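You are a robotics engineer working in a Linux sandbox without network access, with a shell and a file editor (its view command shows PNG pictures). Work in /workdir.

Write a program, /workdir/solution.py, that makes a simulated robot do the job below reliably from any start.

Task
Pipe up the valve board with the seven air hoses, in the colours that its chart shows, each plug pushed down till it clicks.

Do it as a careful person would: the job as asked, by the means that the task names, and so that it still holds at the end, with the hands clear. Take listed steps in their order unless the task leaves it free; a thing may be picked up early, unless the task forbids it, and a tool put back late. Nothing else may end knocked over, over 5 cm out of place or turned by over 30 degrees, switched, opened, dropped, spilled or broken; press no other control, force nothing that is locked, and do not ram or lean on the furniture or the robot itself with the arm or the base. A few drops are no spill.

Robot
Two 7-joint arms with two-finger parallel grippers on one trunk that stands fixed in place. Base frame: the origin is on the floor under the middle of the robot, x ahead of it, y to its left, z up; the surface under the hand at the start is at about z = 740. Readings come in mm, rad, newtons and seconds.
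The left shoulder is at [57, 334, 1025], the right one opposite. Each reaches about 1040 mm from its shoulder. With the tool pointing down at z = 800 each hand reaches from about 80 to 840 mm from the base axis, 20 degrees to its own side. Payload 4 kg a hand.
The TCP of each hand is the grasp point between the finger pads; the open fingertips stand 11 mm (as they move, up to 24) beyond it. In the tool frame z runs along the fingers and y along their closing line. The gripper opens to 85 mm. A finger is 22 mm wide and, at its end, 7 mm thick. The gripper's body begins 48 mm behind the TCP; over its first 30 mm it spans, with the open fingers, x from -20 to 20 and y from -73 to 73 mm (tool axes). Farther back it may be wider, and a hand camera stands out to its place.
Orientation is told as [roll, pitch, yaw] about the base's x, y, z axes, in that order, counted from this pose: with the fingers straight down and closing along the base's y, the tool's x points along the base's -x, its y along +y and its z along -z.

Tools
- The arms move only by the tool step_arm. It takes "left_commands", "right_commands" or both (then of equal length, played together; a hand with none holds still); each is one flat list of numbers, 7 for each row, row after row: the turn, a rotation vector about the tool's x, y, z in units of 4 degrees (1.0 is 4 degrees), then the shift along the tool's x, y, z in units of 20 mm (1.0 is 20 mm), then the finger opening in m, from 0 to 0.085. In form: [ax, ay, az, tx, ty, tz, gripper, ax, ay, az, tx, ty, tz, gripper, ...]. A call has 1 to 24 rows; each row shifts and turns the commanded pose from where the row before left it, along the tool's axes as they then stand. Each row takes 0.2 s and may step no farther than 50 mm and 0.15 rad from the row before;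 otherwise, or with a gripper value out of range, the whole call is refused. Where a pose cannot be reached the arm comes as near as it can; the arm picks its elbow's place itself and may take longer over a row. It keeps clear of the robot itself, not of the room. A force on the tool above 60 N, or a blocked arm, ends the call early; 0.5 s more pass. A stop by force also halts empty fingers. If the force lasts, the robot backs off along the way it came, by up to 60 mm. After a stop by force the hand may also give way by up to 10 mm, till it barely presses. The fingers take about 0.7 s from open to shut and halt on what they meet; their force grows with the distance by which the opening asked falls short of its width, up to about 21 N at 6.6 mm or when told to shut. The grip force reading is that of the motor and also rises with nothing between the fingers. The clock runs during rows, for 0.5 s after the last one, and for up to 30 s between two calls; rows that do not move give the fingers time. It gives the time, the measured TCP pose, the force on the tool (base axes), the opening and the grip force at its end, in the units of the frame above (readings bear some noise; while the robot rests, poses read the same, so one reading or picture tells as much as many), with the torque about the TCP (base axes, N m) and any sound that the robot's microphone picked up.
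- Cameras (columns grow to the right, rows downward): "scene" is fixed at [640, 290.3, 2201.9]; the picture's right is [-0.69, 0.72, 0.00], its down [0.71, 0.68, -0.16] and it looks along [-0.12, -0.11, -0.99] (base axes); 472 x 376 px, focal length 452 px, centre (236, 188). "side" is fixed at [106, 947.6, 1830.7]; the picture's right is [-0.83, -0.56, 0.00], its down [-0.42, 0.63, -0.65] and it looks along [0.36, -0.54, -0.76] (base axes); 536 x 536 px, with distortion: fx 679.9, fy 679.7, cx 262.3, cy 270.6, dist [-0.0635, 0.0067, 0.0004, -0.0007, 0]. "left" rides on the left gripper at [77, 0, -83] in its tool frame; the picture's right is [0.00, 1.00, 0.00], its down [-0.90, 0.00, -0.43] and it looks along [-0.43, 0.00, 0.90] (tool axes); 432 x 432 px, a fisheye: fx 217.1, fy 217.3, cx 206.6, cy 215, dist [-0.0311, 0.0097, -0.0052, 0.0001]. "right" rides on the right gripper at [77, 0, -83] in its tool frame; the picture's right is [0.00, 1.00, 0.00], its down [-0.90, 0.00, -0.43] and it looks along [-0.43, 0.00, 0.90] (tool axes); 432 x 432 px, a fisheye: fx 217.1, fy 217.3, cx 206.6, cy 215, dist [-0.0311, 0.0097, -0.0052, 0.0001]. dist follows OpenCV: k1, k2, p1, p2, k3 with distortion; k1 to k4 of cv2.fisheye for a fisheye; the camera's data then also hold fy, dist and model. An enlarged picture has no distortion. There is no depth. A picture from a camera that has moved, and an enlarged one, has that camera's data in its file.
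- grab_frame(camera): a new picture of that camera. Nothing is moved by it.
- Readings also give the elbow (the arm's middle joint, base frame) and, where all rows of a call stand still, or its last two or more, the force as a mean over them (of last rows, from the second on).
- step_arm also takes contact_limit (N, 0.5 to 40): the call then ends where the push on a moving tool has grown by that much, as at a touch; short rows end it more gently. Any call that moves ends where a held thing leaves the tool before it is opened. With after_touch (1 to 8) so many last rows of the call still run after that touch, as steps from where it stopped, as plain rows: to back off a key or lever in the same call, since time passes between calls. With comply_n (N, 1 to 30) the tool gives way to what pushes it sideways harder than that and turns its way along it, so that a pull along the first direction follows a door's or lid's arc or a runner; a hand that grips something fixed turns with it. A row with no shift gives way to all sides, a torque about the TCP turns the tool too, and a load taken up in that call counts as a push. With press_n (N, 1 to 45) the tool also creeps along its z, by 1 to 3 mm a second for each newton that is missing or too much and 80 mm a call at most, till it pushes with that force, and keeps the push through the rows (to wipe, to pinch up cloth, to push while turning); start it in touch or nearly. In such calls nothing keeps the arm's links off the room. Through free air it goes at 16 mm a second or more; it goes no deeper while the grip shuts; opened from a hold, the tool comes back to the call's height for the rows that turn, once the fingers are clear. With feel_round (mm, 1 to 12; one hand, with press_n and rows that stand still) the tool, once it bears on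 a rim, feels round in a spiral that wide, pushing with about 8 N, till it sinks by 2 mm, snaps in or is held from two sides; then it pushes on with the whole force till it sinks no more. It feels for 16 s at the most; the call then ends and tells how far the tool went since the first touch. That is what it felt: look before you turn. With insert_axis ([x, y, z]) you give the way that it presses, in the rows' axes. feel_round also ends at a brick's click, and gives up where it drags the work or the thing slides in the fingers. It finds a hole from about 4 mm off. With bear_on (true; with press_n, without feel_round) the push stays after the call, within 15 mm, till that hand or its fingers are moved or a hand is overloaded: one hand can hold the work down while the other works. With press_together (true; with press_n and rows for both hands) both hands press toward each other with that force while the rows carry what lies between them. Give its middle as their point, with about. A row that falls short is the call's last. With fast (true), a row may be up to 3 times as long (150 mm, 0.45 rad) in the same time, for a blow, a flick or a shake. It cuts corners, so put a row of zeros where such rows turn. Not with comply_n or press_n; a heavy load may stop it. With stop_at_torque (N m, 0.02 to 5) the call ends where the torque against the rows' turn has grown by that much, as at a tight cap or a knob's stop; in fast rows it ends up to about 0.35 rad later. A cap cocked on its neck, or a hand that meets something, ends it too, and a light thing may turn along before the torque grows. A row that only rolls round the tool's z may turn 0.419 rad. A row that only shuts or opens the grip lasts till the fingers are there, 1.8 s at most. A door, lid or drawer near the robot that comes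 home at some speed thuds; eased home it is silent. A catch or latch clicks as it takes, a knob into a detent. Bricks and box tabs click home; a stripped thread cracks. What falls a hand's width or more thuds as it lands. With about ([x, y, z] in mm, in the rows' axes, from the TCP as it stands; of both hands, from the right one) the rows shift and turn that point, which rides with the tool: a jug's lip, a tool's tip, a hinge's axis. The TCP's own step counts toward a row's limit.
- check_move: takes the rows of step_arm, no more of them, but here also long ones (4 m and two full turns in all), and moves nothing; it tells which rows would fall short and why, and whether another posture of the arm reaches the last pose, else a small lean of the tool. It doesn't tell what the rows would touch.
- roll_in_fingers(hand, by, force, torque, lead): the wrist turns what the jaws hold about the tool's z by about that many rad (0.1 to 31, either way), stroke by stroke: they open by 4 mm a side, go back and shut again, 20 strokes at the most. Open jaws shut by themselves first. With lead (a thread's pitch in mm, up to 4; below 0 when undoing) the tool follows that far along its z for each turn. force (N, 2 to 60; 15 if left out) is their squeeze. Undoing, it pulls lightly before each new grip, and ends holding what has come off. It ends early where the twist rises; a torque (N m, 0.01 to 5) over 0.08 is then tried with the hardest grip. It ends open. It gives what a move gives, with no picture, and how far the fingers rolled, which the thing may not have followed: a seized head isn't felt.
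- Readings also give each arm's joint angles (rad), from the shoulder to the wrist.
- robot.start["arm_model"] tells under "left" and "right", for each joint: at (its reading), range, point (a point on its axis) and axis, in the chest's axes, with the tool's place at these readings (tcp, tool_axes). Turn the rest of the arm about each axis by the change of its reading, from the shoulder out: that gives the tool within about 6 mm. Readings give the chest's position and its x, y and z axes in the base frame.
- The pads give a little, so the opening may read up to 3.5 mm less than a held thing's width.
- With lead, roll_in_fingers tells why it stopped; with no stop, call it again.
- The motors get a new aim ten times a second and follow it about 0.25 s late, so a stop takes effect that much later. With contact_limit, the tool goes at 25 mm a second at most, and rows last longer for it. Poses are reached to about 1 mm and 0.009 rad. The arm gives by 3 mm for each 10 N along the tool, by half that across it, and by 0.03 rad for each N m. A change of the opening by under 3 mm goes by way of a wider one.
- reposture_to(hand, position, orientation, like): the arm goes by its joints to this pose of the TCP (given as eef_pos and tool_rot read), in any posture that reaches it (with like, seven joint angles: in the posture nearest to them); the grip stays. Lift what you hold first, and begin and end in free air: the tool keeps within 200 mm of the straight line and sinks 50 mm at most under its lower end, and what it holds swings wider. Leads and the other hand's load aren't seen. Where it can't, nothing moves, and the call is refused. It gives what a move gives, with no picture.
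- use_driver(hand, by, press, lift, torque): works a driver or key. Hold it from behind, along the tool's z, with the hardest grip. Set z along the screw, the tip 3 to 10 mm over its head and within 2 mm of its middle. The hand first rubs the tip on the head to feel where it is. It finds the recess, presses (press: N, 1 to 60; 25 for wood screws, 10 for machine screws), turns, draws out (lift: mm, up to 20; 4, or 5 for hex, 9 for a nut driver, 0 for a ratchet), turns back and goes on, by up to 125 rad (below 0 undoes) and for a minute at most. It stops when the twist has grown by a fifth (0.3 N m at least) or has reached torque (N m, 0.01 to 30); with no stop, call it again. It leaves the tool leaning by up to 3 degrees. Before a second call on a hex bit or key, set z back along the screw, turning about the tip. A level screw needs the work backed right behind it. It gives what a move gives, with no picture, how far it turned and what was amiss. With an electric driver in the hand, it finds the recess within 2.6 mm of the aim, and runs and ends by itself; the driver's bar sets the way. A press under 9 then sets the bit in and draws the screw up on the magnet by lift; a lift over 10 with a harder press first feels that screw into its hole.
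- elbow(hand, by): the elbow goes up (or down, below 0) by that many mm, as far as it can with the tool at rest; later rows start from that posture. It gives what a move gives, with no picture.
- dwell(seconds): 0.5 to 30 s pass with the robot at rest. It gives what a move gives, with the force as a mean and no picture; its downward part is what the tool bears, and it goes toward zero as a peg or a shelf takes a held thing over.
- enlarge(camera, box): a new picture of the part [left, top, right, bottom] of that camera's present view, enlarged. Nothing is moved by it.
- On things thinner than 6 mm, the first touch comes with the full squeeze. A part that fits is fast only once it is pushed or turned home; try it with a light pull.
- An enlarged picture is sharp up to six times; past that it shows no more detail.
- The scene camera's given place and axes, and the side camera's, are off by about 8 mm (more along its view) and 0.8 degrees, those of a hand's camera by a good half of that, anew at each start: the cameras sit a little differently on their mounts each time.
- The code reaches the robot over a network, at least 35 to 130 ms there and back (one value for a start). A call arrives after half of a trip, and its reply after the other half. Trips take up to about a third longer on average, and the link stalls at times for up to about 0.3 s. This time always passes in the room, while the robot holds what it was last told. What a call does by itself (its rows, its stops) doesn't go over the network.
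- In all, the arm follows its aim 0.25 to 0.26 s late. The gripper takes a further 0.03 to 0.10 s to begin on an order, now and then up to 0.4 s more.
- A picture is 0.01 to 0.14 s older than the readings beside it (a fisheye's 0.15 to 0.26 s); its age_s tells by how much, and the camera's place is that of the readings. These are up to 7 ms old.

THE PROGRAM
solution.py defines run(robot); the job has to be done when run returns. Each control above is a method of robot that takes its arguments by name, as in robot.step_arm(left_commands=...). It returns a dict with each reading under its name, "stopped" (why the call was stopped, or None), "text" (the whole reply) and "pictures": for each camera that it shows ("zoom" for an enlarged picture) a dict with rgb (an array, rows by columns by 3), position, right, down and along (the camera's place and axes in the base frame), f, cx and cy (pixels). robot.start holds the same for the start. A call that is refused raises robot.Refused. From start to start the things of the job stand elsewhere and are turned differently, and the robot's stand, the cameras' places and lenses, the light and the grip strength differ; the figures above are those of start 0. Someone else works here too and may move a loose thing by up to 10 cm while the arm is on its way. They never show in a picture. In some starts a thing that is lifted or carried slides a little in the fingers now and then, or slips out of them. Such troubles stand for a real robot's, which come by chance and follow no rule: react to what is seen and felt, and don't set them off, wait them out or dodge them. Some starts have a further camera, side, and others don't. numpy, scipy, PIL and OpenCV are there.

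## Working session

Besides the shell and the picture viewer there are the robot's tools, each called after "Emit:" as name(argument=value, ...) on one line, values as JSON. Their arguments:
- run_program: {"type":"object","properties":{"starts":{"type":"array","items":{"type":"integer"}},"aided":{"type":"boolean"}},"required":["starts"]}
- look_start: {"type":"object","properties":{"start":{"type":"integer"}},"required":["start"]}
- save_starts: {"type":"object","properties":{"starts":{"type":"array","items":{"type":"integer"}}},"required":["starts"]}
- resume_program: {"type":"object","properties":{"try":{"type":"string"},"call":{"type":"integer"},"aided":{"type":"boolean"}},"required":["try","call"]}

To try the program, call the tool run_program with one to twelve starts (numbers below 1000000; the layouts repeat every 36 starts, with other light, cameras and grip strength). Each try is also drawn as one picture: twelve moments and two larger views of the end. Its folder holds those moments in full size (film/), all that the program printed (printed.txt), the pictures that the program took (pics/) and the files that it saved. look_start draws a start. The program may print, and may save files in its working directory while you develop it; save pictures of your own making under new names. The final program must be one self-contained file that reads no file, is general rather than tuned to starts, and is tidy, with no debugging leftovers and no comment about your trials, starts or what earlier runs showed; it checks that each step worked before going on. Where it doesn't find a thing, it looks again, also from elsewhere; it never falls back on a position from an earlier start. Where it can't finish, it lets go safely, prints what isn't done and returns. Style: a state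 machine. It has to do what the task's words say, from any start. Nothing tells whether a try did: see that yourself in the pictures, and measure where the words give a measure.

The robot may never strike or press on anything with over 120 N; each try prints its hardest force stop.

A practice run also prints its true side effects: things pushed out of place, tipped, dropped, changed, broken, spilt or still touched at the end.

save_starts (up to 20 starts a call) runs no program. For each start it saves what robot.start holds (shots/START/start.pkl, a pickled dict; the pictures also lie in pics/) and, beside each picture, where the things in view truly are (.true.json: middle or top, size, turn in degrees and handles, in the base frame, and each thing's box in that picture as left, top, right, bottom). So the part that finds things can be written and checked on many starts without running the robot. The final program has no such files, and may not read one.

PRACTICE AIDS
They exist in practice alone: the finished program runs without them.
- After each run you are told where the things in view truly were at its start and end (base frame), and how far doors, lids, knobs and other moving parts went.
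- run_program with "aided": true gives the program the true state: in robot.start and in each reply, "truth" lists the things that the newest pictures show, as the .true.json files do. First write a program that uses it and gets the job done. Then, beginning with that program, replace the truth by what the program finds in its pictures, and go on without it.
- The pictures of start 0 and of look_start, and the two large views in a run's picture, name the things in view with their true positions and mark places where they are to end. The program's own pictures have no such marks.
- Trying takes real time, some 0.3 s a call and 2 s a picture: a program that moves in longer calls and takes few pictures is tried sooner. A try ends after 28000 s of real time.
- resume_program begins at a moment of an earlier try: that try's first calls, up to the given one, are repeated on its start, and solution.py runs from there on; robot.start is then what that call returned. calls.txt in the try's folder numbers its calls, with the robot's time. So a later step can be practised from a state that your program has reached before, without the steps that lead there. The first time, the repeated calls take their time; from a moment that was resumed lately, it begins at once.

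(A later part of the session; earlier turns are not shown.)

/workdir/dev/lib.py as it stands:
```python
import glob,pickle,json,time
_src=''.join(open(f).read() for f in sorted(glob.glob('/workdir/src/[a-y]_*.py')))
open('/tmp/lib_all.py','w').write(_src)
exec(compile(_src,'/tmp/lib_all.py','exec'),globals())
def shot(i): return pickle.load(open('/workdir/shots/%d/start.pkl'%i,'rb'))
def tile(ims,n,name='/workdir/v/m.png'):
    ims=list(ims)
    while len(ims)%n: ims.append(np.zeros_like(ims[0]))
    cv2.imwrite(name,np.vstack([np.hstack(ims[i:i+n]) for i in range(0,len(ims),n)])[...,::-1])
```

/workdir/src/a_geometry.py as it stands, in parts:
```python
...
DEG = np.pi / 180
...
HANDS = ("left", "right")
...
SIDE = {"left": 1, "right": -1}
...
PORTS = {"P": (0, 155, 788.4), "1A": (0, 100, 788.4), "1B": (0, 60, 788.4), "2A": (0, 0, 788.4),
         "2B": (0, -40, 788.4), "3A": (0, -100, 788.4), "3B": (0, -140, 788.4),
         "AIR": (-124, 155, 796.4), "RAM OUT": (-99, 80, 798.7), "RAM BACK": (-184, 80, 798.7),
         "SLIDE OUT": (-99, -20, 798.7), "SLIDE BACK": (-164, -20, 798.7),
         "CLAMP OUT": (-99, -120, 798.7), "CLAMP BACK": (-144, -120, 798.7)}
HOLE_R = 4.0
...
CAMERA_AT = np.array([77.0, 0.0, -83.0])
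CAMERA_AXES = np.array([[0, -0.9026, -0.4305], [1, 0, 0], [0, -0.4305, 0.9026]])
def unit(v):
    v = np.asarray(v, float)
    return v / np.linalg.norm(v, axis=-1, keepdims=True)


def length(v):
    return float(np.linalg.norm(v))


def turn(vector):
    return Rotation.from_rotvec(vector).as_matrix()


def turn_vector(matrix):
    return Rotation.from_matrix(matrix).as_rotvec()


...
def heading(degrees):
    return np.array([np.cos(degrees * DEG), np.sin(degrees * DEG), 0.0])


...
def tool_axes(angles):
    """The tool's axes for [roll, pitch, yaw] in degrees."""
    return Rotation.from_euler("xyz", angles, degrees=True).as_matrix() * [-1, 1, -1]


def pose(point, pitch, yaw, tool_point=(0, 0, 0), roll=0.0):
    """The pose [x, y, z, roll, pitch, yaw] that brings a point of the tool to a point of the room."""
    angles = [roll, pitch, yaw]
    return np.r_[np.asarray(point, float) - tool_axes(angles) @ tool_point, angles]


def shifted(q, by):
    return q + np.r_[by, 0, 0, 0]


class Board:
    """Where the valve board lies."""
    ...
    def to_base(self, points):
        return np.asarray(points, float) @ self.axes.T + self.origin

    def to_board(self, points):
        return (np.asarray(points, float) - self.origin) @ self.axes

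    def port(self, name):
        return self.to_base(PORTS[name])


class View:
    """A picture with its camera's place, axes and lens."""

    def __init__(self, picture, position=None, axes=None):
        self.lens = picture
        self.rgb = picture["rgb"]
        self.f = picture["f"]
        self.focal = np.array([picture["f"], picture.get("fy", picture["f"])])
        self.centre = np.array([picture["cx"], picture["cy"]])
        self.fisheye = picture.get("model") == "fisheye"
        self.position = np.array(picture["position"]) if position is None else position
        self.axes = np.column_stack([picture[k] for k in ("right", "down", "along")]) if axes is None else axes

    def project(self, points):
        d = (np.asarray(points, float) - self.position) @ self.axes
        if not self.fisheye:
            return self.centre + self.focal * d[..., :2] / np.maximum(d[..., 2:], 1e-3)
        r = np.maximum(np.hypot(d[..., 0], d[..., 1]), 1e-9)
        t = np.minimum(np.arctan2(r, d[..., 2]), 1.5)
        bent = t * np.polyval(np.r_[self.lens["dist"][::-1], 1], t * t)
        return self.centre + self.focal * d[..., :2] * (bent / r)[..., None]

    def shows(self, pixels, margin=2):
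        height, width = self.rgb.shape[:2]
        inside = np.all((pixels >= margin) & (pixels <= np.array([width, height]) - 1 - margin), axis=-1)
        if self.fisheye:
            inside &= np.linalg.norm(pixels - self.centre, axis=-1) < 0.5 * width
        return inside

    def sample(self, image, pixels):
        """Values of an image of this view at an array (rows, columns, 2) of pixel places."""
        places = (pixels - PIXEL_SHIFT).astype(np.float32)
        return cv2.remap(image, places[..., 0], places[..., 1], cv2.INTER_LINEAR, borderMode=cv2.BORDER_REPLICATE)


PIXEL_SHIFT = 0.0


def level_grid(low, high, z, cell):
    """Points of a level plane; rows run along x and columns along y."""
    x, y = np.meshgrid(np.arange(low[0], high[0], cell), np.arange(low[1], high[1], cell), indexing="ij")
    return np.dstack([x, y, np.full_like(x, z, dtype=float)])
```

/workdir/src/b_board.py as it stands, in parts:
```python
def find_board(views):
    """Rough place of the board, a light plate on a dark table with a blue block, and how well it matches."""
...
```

View /workdir/v/m.png

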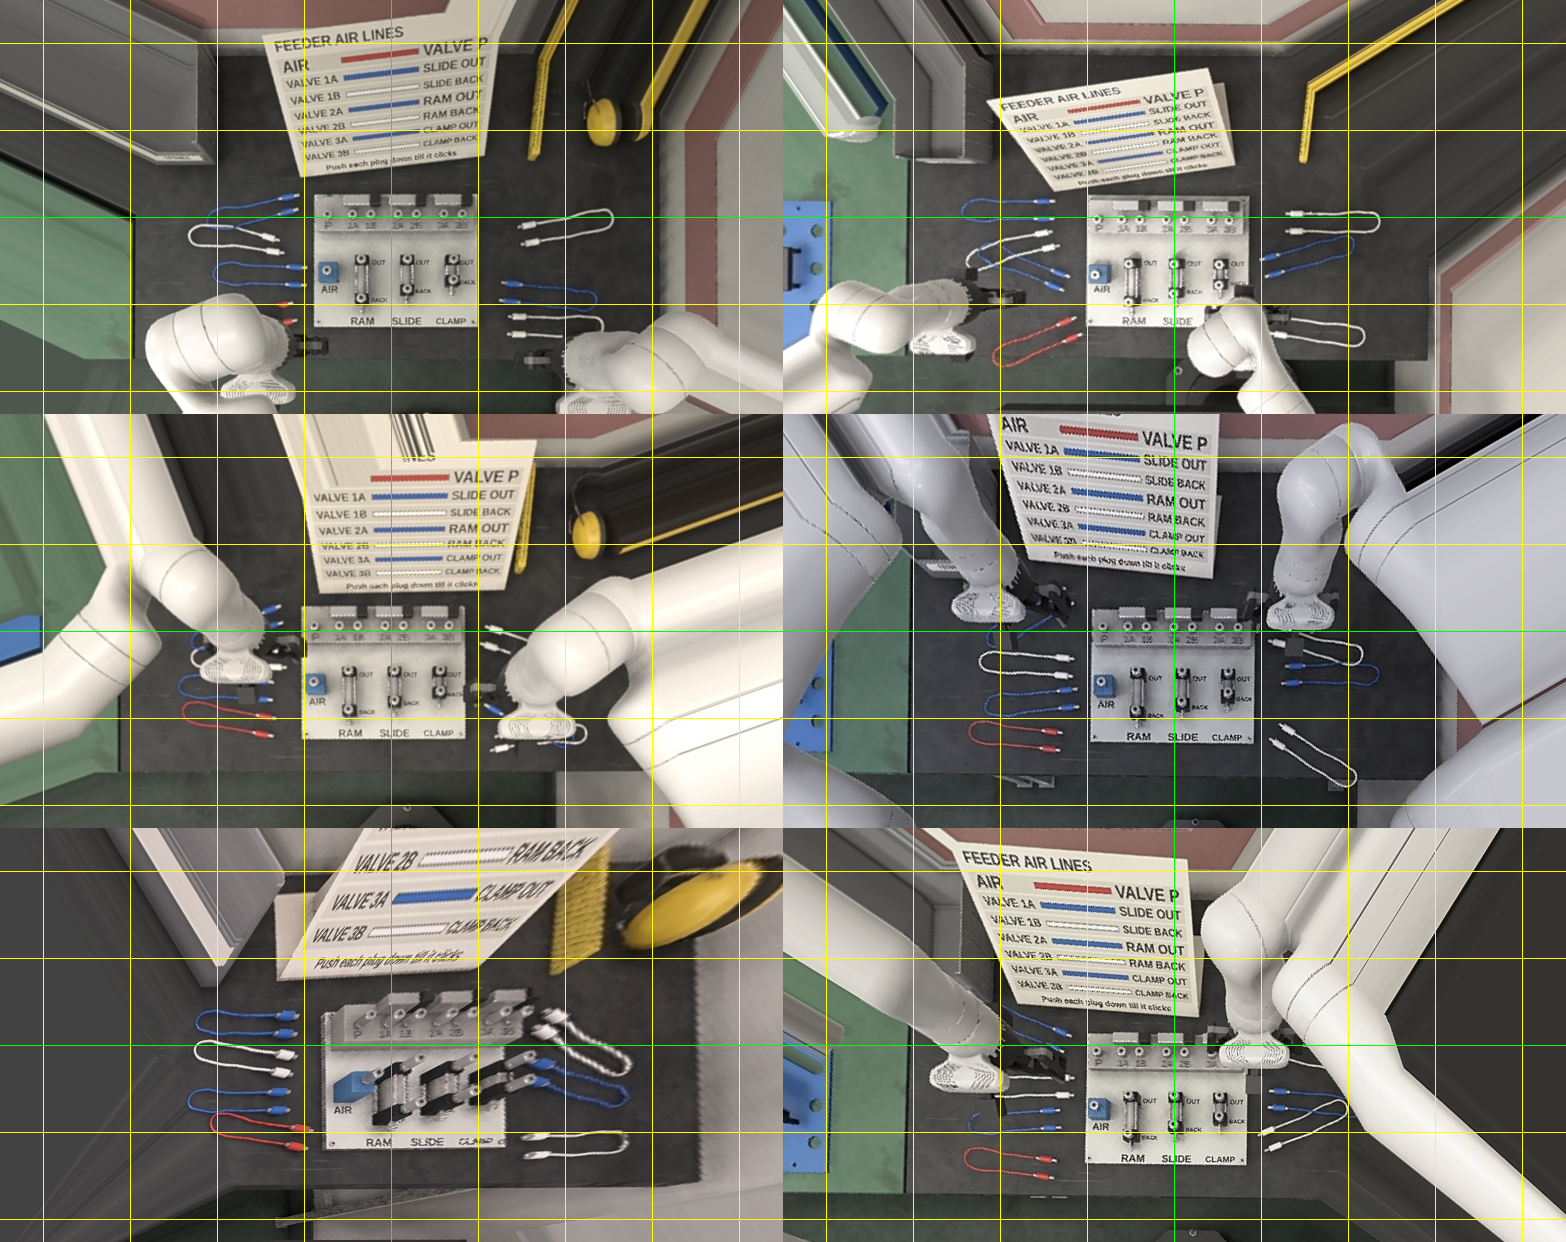

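```bash
cd /workdir; cat >> src/b_board.py <<'E'


def find_hole(view, guess, reach):
    """The pixel of a port's dark hole within reach (mm) of a guessed place, or None."""
    cell = 0.25
    half = reach + 8
    grid = level_grid(guess[:2] - half, guess[:2] + half, guess[2], cell)
    pixels = view.project(grid)
    if not view.shows(view.project(guess), 15):
        return None
    grey = view.sample(view.rgb, pixels).astype(np.float32).mean(axis=2)
    radius = np.hypot(*np.mgrid[-28:29, -28:29]) * cell
    match = cv2.matchTemplate(grey, np.clip(radius - HOLE_R, -0.5, 0.5).astype(np.float32), cv2.TM_CCOEFF_NORMED,
                              mask=(radius < 7).astype(np.float32))
    match = np.nan_to_num(match, posinf=0)
    i, j = np.unravel_index(match.argmax(), match.shape)
    if match[i, j] < 0.75:
        return None
    centre = grid[i + 28, j + 28]
    spokes = np.array([heading(a) for a in range(0, 360, 10)])
    steps = np.arange(2.5, 5.55, 0.1)
    whole = view.rgb.astype(np.float32).mean(axis=2)
    for _ in range(2):
        profile = view.sample(whole, view.project(centre + spokes[:, None] * steps[:, None]))
        rise = np.maximum(np.diff(profile, axis=1), 0) ** 2 + 1e-6
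        rim = rise @ (steps[:-1] + 0.05) / rise.sum(axis=1)
        design = np.c_[spokes[:, :2], np.ones(len(spokes))]
        fit = np.linalg.lstsq(design, rim, rcond=None)[0]
        centre = centre + np.r_[fit[:2], 0]
    if np.std(rim - design @ fit) > 0.15 or abs(fit[2] - HOLE_R) > 0.5:
        return None
    return view.project(centre)


def fit_board_and_mount(sightings, board):
    """The board's place and the camera's mount that best explain (view, port, pixel) sightings of one hand."""
    def unpack(x):
        return Board(*x[:4]), (CAMERA_AT + x[4:7], turn(x[7:10]) @ CAMERA_AXES)

    def errors(x):
        fitted, mount = unpack(x)
        misses = [(view.mounted(mount).project(fitted.port(name)) - pixel) * 2000 / view.f
                  for view, name, pixel in sightings]
        return np.r_[np.ravel(misses), x[3] / 3, x[4:7] / 5, x[7:10] / 0.01]

    start = np.r_[board.origin[:2], board.yaw, np.zeros(7)]
    fit = least_squares(errors, start, loss="soft_l1", x_scale=np.r_[np.ones(7), np.full(3, 0.005)])
    return (*unpack(fit.x), float(np.median(np.abs(fit.fun))))
E
python3 - <<'E'
t=open('/workdir/src/a_geometry.py').read()
old=t[t.index("class View:"):t.index("    def project(self, points):")]
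new='''class View:
    """A hand camera's picture with the tool pose that it was taken from."""

    def __init__(self, picture, tcp, mount=(CAMERA_AT, CAMERA_AXES)):
        self.picture = picture
        self.rgb = picture["rgb"]
        self.f = picture["f"]
        self.focal = np.array([picture["f"], picture.get("fy", picture["f"])])
        self.centre = np.array([picture["cx"], picture["cy"]])
        self.fisheye = picture.get("model") == "fisheye"
        self.tcp = np.asarray(tcp, float)
        self.tool = np.column_stack([picture[k] for k in ("right", "down", "along")]) @ CAMERA_AXES.T
        self.position = self.tcp + self.tool @ mount[0]
        self.axes = self.tool @ mount[1]

    def mounted(self, mount):
        return View(self.picture, self.tcp, mount)

'''
t=t.replace(old,new).replace('self.lens["dist"]','self.picture["dist"]')
open('/workdir/src/a_geometry.py','w').write(t)
E
cat > dev/t2.py <<'E'
from lib import *
log=pickle.load(open('../runs/005_start0/log.pkl','rb'))
b=Board(696,112,0); S=[]
for name,k,r in log:
    if name=='step_arm': last=r
    elif k.get('camera')=='left':
        c=list(r['pictures'].values())[0]
        v=View(c,last['left_eef_pos']); R=tool_axes(np.degrees(last['left_tool_rot']))
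        n=0
        for p in PORTS:
            u=find_hole(v,b.port(p),14)
            if u is not None: S.append((v,p,u)); n+=1
        print(np.round(v.tcp),np.round(np.degrees(last['left_tool_rot'])),round(v.f),v.fisheye,n,np.round(turn_vector(R.T@v.tool),4),np.round(c['position']-v.position,2))
for nm,sub in (('all',S),('fish',[s for s in S if s[0].fisheye]),('zoom',[s for s in S if not s[0].fisheye])):
  for sh in (0,0.5,-0.5):
    t=time.time(); bb,m,e=fit_board_and_mount([(v,p,u+sh) for v,p,u in sub],b); print(nm,sh,len(sub),np.round(bb.origin,2),round(bb.yaw,3),np.round(m[0],2),np.round(turn_vector(m[1]@CAMERA_AXES.T),4),round(e,2),round(time.time()-t,1))
E
cd dev; python3 t2.py
```

```text
[618. 130. 960.] [ 0. -0.  0.] 217 True 14 [0.0009 0.0019 0.0011] [-0.89  1.   -0.09]
[618. 130. 960.] [ 0. -0.  0.] 457 False 3 [0.001  0.0019 0.0012] [-0.89  1.09 -0.09]
[618. 130. 960.] [ 0. -0.  0.] 468 False 4 [0.001  0.0019 0.0012] [-0.89  1.08 -0.09]
[618. 130. 960.] [ 0. -0.  0.] 642 False 4 [0.0011 0.0019 0.0012] [-0.89  1.08 -0.09]
[618. 130. 960.] [ 0. -0.  0.] 653 False 6 [0.0011 0.0019 0.0012] [-0.89  1.08 -0.09]
[619. 209. 900.] [ 0. -0. -0.] 217 True 13 [ 0.0013  0.002  -0.    ] [-1.2   1.01 -0.2 ]
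[619. 209. 900.] [ 0. -0. -0.] 536 False 2 [ 0.0013  0.002  -0.    ] [-1.2   1.01 -0.2 ]
[619. 209. 900.] [ 0. -0. -0.] 212 False 2 [ 0.0013  0.002  -0.    ] [-1.2   1.01 -0.2 ]
[619. 209. 900.] [ 0. -0. -0.] 692 False 4 [ 0.0013  0.002  -0.    ] [-1.2   1.01 -0.2 ]
[619. 209. 900.] [ 0. -0. -0.] 419 False 5 [ 0.0013  0.0021 -0.    ] [-1.21  1.01 -0.2 ]
[620.  52. 901.] [0. 0. 0.] 217 True 12 [0.0005 0.0016 0.0004] [-0.52  1.04 -0.3 ]
[620.  52. 901.] [0. 0. 0.] 212 False 3 [0.0005 0.0016 0.0004] [-0.52  1.04 -0.3 ]
[620.  52. 901.] [0. 0. 0.] 525 False 1 [0.0005 0.0016 0.0004] [-0.52  1.04 -0.3 ]
[620.  52. 901.] [0. 0. 0.] 406 False 4 [0.0005 0.0016 0.0004] [-0.52  1.04 -0.3 ]
[620.  52. 901.] [0. 0. 0.] 692 False 4 [0.0005 0.0016 0.0004] [-0.52  1.04 -0.3 ]
[702. 199. 898.] [ -0. -10.  -0.] 217 True 10 [-0.0003  0.0023 -0.0001] [-1.16  0.84 -0.06]
[702. 199. 898.] [ -0. -10.  -0.] 325 False 2 [-0.0003  0.0023 -0.0001] [-1.16  0.84 -0.06]
[702. 199. 898.] [ -0. -10.  -0.] 252 False 4 [-0.0003  0.0023 -0.0001] [-1.16  0.84 -0.06]
[702. 199. 898.] [ -0. -10.  -0.] 594 False 3 [-0.0002  0.0023 -0.0001] [-1.16  0.83 -0.06]
[702. 199. 898.] [ -0. -10.  -0.] 202 False 9 [-0.0002  0.0023 -0.0001] [-1.16  0.83 -0.06]
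[698.  62. 901.] [  0. -10.   0.] 217 True 11 [ 0.0008 -0.0007 -0.0004] [-0.89  1.17  0.06]
[698.  62. 901.] [  0. -10.   0.] 261 False 2 [ 0.0009 -0.0007 -0.0004] [-0.89  1.17  0.06]
[698.  62. 901.] [  0. -10.   0.] 337 False 3 [ 0.0009 -0.0007 -0.0004] [-0.89  1.17  0.06]
[698.  62. 901.] [  0. -10.   0.] 200 False 8 [ 0.0008 -0.0007 -0.0003] [-0.88  1.17  0.06]
[698.  62. 901.] [  0. -10.   0.] 611 False 3 [ 0.0008 -0.0007 -0.0003] [-0.88  1.17  0.06]
[592. 127. 898.] [-0. 20. 90.] 217 True 10 [-0.0013  0.0012  0.0008] [-1.2   1.17 -0.26]
[592. 127. 898.] [-0. 20. 90.] 495 False 3 [-0.0013  0.0012  0.0008] [-1.2   1.17 -0.26]
[592. 127. 898.] [-0. 20. 90.] 614 False 2 [-0.0014  0.0011  0.0008] [-1.2   1.18 -0.24]
[592. 127. 898.] [-0. 20. 90.] 480 False 1 [-0.0014  0.0011  0.0008] [-1.2   1.18 -0.24]
[592. 127. 898.] [-0. 20. 90.] 583 False 3 [-0.0013  0.0011  0.0008] [-1.2   1.18 -0.24]
[592.  62. 920.] [ 0.  0. 90.] 217 True 12 [ 0.0002 -0.0006  0.0005] [-1.22  1.22 -0.17]
[592.  62. 920.] [ 0.  0. 90.] 560 False 3 [ 0.0002 -0.0006  0.0005] [-1.22  1.22 -0.17]
[592.  62. 920.] [ 0.  0. 90.] 646 False 2 [ 0.0003 -0.0006  0.0004] [-1.22  1.22 -0.17]
[592.  62. 920.] [ 0.  0. 90.] 543 False 2 [ 0.0003 -0.0006  0.0004] [-1.22  1.22 -0.17]
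[592.  62. 920.] [ 0.  0. 90.] 613 False 3 [ 0.0003 -0.0005  0.0004] [-1.22  1.21 -0.17]
[520. 131. 921.] [   0.   10. -180.] 217 True 14 [-0.0009 -0.0001  0.0004] [-0.97  1.11 -0.31]
[520. 131. 921.] [   0.   10. -180.] 598 False 3 [-0.0009 -0.0001  0.0004] [-0.97  1.12 -0.31]
[520. 131. 921.] [   0.   10. -180.] 616 False 3 [-0.0009 -0.0001  0.0004] [-0.97  1.12 -0.31]
[520. 131. 921.] [   0.   10. -180.] 334 False 4 [-0.0009 -0.0002  0.0004] [-0.98  1.12 -0.31]
[520. 131. 921.] [   0.   10. -180.] 344 False 6 [-0.0009 -0.0002  0.0004] [-0.98  1.12 -0.31]
all 0 207 [703.8  110.34   1.15] 0.03 [ 73.68  -1.69 -84.19] [-0.0016  0.0085  0.0035] 1.86 0.7
all 0.5 207 [7.0384e+02 1.1032e+02 6.2000e-01] 0.044 [ 74.17  -1.99 -83.45] [-0.0012  0.0078  0.0033] 1.08 0.7
all -0.5 207 [703.81 110.26   1.33] 0.016 [ 73.22  -1.43 -84.54] [-0.0017  0.0092  0.0037] 3.29 0.6
fish 0 96 [7.0388e+02 1.1035e+02 5.8000e-01] 0.053 [ 73.91  -1.7  -83.7 ] [-0.0027  0.0063  0.0025] 0.94 0.4
fish 0.5 96 [7.0388e+02 1.1034e+02 5.4000e-01] 0.055 [ 73.98  -1.77 -83.61] [-0.0007  0.0084  0.0033] 1.02 0.4
fish -0.5 96 [7.0387e+02 1.1037e+02 6.4000e-01] 0.052 [ 73.83  -1.62 -83.81] [-0.0047  0.0042  0.0016] 0.94 0.4
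zoom 0 111 [7.0386e+02 1.1027e+02 4.8000e-01] 0.024 [ 73.89  -1.88 -83.38] [-0.0015  0.0082  0.0036] 0.94 0.3
zoom 0.5 111 [7.0383e+02 1.1028e+02 6.4000e-01] 0.033 [ 74.14  -2.07 -83.41] [-0.0013  0.0081  0.0035] 0.89 0.3
zoom -0.5 111 [7.0389e+02 1.1026e+02 2.6000e-01] 0.009 [ 73.63  -1.68 -83.29] [-0.0017  0.0083  0.0038] 1.25 0.3
```

```bash
cd /workdir; python3 - <<'E'
t=open('src/a_geometry.py').read()
t=t.replace("places = (pixels - PIXEL_SHIFT).astype(np.float32)","places = (pixels - 0.5).astype(np.float32)").replace("PIXEL_SHIFT = 0.0\n\n\n","")
t=t.replace("788.4","789").replace("796.4","797").replace("798.7","799.3")
open('src/a_geometry.py','w').write(t)
E
cat > src/d_arms.py <<'E'


class Trouble(Exception):
    """A step did not work."""


class Arms:
    """Moves the two hands through poses [x, y, z, roll, pitch, yaw], with the yaw counted on past a half turn."""

    def __init__(self, robot):
        self.robot = robot
        self.reading = robot.start
        self.aim = {hand: np.zeros(6) for hand in HANDS}
        self.aim = {hand: self.measured(hand) for hand in HANDS}
        self.grip = {hand: 85.0 for hand in HANDS}
        self.mount = {hand: (CAMERA_AT, CAMERA_AXES) for hand in HANDS}
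        chest, axes = np.array(robot.start["chest position"]), np.array(robot.start["chest axes"])
        self.shoulder = {hand: chest + robot.start["arm_model"][hand]["point"][1] @ axes for hand in HANDS}
        self.heard = ""

    def measured(self, hand):
        q = np.r_[self.reading[hand + "_eef_pos"], np.degrees(self.reading[hand + "_tool_rot"])]
        q[5] += 360 * np.round((self.aim[hand][5] - q[5]) / 360)
        return q

    def point(self, hand, tool_point):
        q = self.measured(hand)
        return q[:3] + tool_axes(q[3:]) @ tool_point

    def opening(self, hand):
        return self.reading[hand + "_opening"]

    def force(self, hand):
        return np.array(self.reading[hand + "_wrist_force"])

    def tracks(self, ways, speed):
        """Rows of poses along each hand's waypoints, all of one length, easing in and out."""
        ways = {hand: np.vstack([self.aim[hand], way]) for hand, way in ways.items()}
        marks = {}
        for hand, way in ways.items():
            step = np.diff(way, axis=0)
            rows = np.maximum(np.linalg.norm(step[:, :3], axis=1) / (0.2 * speed), np.linalg.norm(step[:, 3:], axis=1) / 8)
            marks[hand] = np.r_[0, np.cumsum(rows + 1e-6)]
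        longest = max(m[-1] for m in marks.values())
        pace = np.ones(int(np.ceil(longest + (1.1 if longest > 2 else 0))))
        if longest > 2:
            pace[[0, -1]] = 0.5, 0.4
        share = np.cumsum(pace) / pace.sum()
        return {hand: np.column_stack([np.interp(share * marks[hand][-1], marks[hand], column) for column in way.T])
                for hand, way in ways.items()}

    def commands(self, tracks):
        commands = {}
        for hand, track in tracks.items():
            rows = []
            for a, b in zip(np.vstack([self.aim[hand], track]), track):
                axes = tool_axes(a[3:])
                rows += [*turn_vector(axes.T @ tool_axes(b[3:])) / (4 * DEG), *(b[:3] - a[:3]) @ axes / 20, self.grip[hand] / 1000]
            commands[hand + "_commands"] = [float(value) for value in rows]
        return commands

    def move(self, speed=230.0, options=None, **ways):
        """Follows the waypoints; tells whether the hands got to their ends."""
        tracks = self.tracks(ways, speed)
        self.heard = ""
        for first in range(0, len(next(iter(tracks.values()))), 24):
            part = {hand: track[first:first + 24] for hand, track in tracks.items()}
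            self.reading = self.robot.step_arm(**self.commands(part), **(options or {}))
            self.heard += " ".join(line for line in self.reading["text"].splitlines() if "heard" in line)
            cut_short = bool(self.reading["stopped"]) or "out of reach" in self.reading["text"]
            for hand, track in part.items():
                self.aim[hand] = track[-1]
                if cut_short:
                    self.aim[hand] = track[np.linalg.norm(track[:, :3] - self.reading[hand + "_eef_pos"], axis=1).argmin()]
                    self.aim[hand] = self.measured(hand)
            if cut_short:
                return False
        return True

    def look(self, hand, point=None, half=50):
        """The hand camera's whole picture, or the enlarged part of it round a point."""
        if point is None:
            picture = self.robot.grab_frame(camera=hand)["pictures"][hand]
        else:
            whole = View(self.robot.start["pictures"][hand], np.zeros(3))
            q = self.measured(hand)
            whole.position, whole.axes = self.point(hand, self.mount[hand][0]), tool_axes(q[3:]) @ self.mount[hand][1]
            u, v = np.clip(whole.project(point), half, np.array(whole.rgb.shape[1::-1]) - half).astype(int).tolist()
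            picture = self.robot.enlarge(camera=hand, box=[u - half, v - half, u + half, v + half])["pictures"]["zoom"]
        return View(picture, self.reading[hand + "_eef_pos"], self.mount[hand])

    def stretch(self, hand, q):
        """Distance from shoulder to wrist at a pose."""
        return length(q[:3] - WRIST * tool_axes(q[3:])[:, 2] - self.shoulder[hand])

    def drawn_in(self, hand, q):
        """The pose, shifted toward the shoulder as far as the arm's length asks."""
        toward = unit((self.shoulder[hand] - q[:3]) * [1, 1, 0])
        while self.stretch(hand, q) > REACH and length((self.shoulder[hand] - q[:3])[:2]) > 200:
            q = shifted(q, 5 * toward)
        return q


WRIST = 310.0
REACH = 715.0
E
cat > dev/hooks.py <<'E'


import pickle as _pk, time as _tm
class Logged:
    def __init__(s,robot):
        s._r=robot; s.start=robot.start; s.Refused=robot.Refused; s.log=[('start',{},robot.start)]; s.t0=_tm.time()
    def __getattr__(s,name):
        def f(**k):
            r=getattr(s._r,name)(**k); s.log.append((name,k,r)); return r
        return f
    def save(s): _pk.dump(s.log,open('log.pkl','wb'))
E
cat > dev/p4.py <<'E'
def run(robot):
    robot=Logged(robot)
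    try:
        arms=Arms(robot)
        board,sc=find_board([View(robot.start['pictures'][h],robot.start[h+'_eef_pos']) for h in HANDS])
        def go(**w):
            ok=arms.move(**w)
            for h in w:
                r=arms.reading
                print('%5.1f %4.0f'%(r['clock'],_tm.time()-robot.t0),ok,h[0],np.round(arms.aim[h]),'err',np.round(arms.measured(h)-arms.aim[h],1),'elbow',np.round(board.to_board(r[h+'_elbow'])),np.round(r[h+'_joint angles'],1))
        def side(h,yaw=0): return arms.drawn_in(h,pose(board.to_base([-110,SIDE[h]*330,960]),0,SIDE[h]*yaw))
        go(left=side('left'),right=side('right'))
        for h in HANDS:
            s=SIDE[h]; S=[]; arms.look(h)
            for p,pitch,yaw in (((-90,20*s,940),0,0),((-110,20*s,920),20,90),((-170,20*s,930),5,180)):
                go(**{h:arms.drawn_in(h,pose(board.to_base(p),pitch,s*yaw))})
                v=arms.look(h); n=len(S)
                for name in PORTS:
                    u=find_hole(v,board.port(name),14)
                    if u is not None: S.append((v,name,u))
                print('holes',len(S)-n)
            bb,m,e=fit_board_and_mount(S,board); arms.mount[h]=m
            print(h,np.round(bb.origin,2),round(bb.yaw,3),np.round(m[0],2),np.round(turn_vector(m[1]@CAMERA_AXES.T),4),round(e,2))
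            go(**{h:side(h,90)}); arms.look(h); arms.look(h,board.to_base([-110,s*300,746]),100)
        t={'left':arms.tracks({'left':pose([800,300,900],60,90)},230)['left'][::4]}
        print(robot.check_move(**arms.commands(t))['text'][:1500])
        t={'left':arms.tracks({'left':pose([500,300,900],-70,180)},230)['left'][::4]}
        print(robot.check_move(**arms.commands(t))['text'][:1500])
        t={'left':arms.tracks({'left':pose([500,300,900],0,100)},230)['left'][::4]}
        print(robot.check_move(**arms.commands(t)))
    finally: robot.save()
E
cat src/[a-y]_*.py dev/hooks.py dev/p4.py > solution.py
```

```text
(no output)
```

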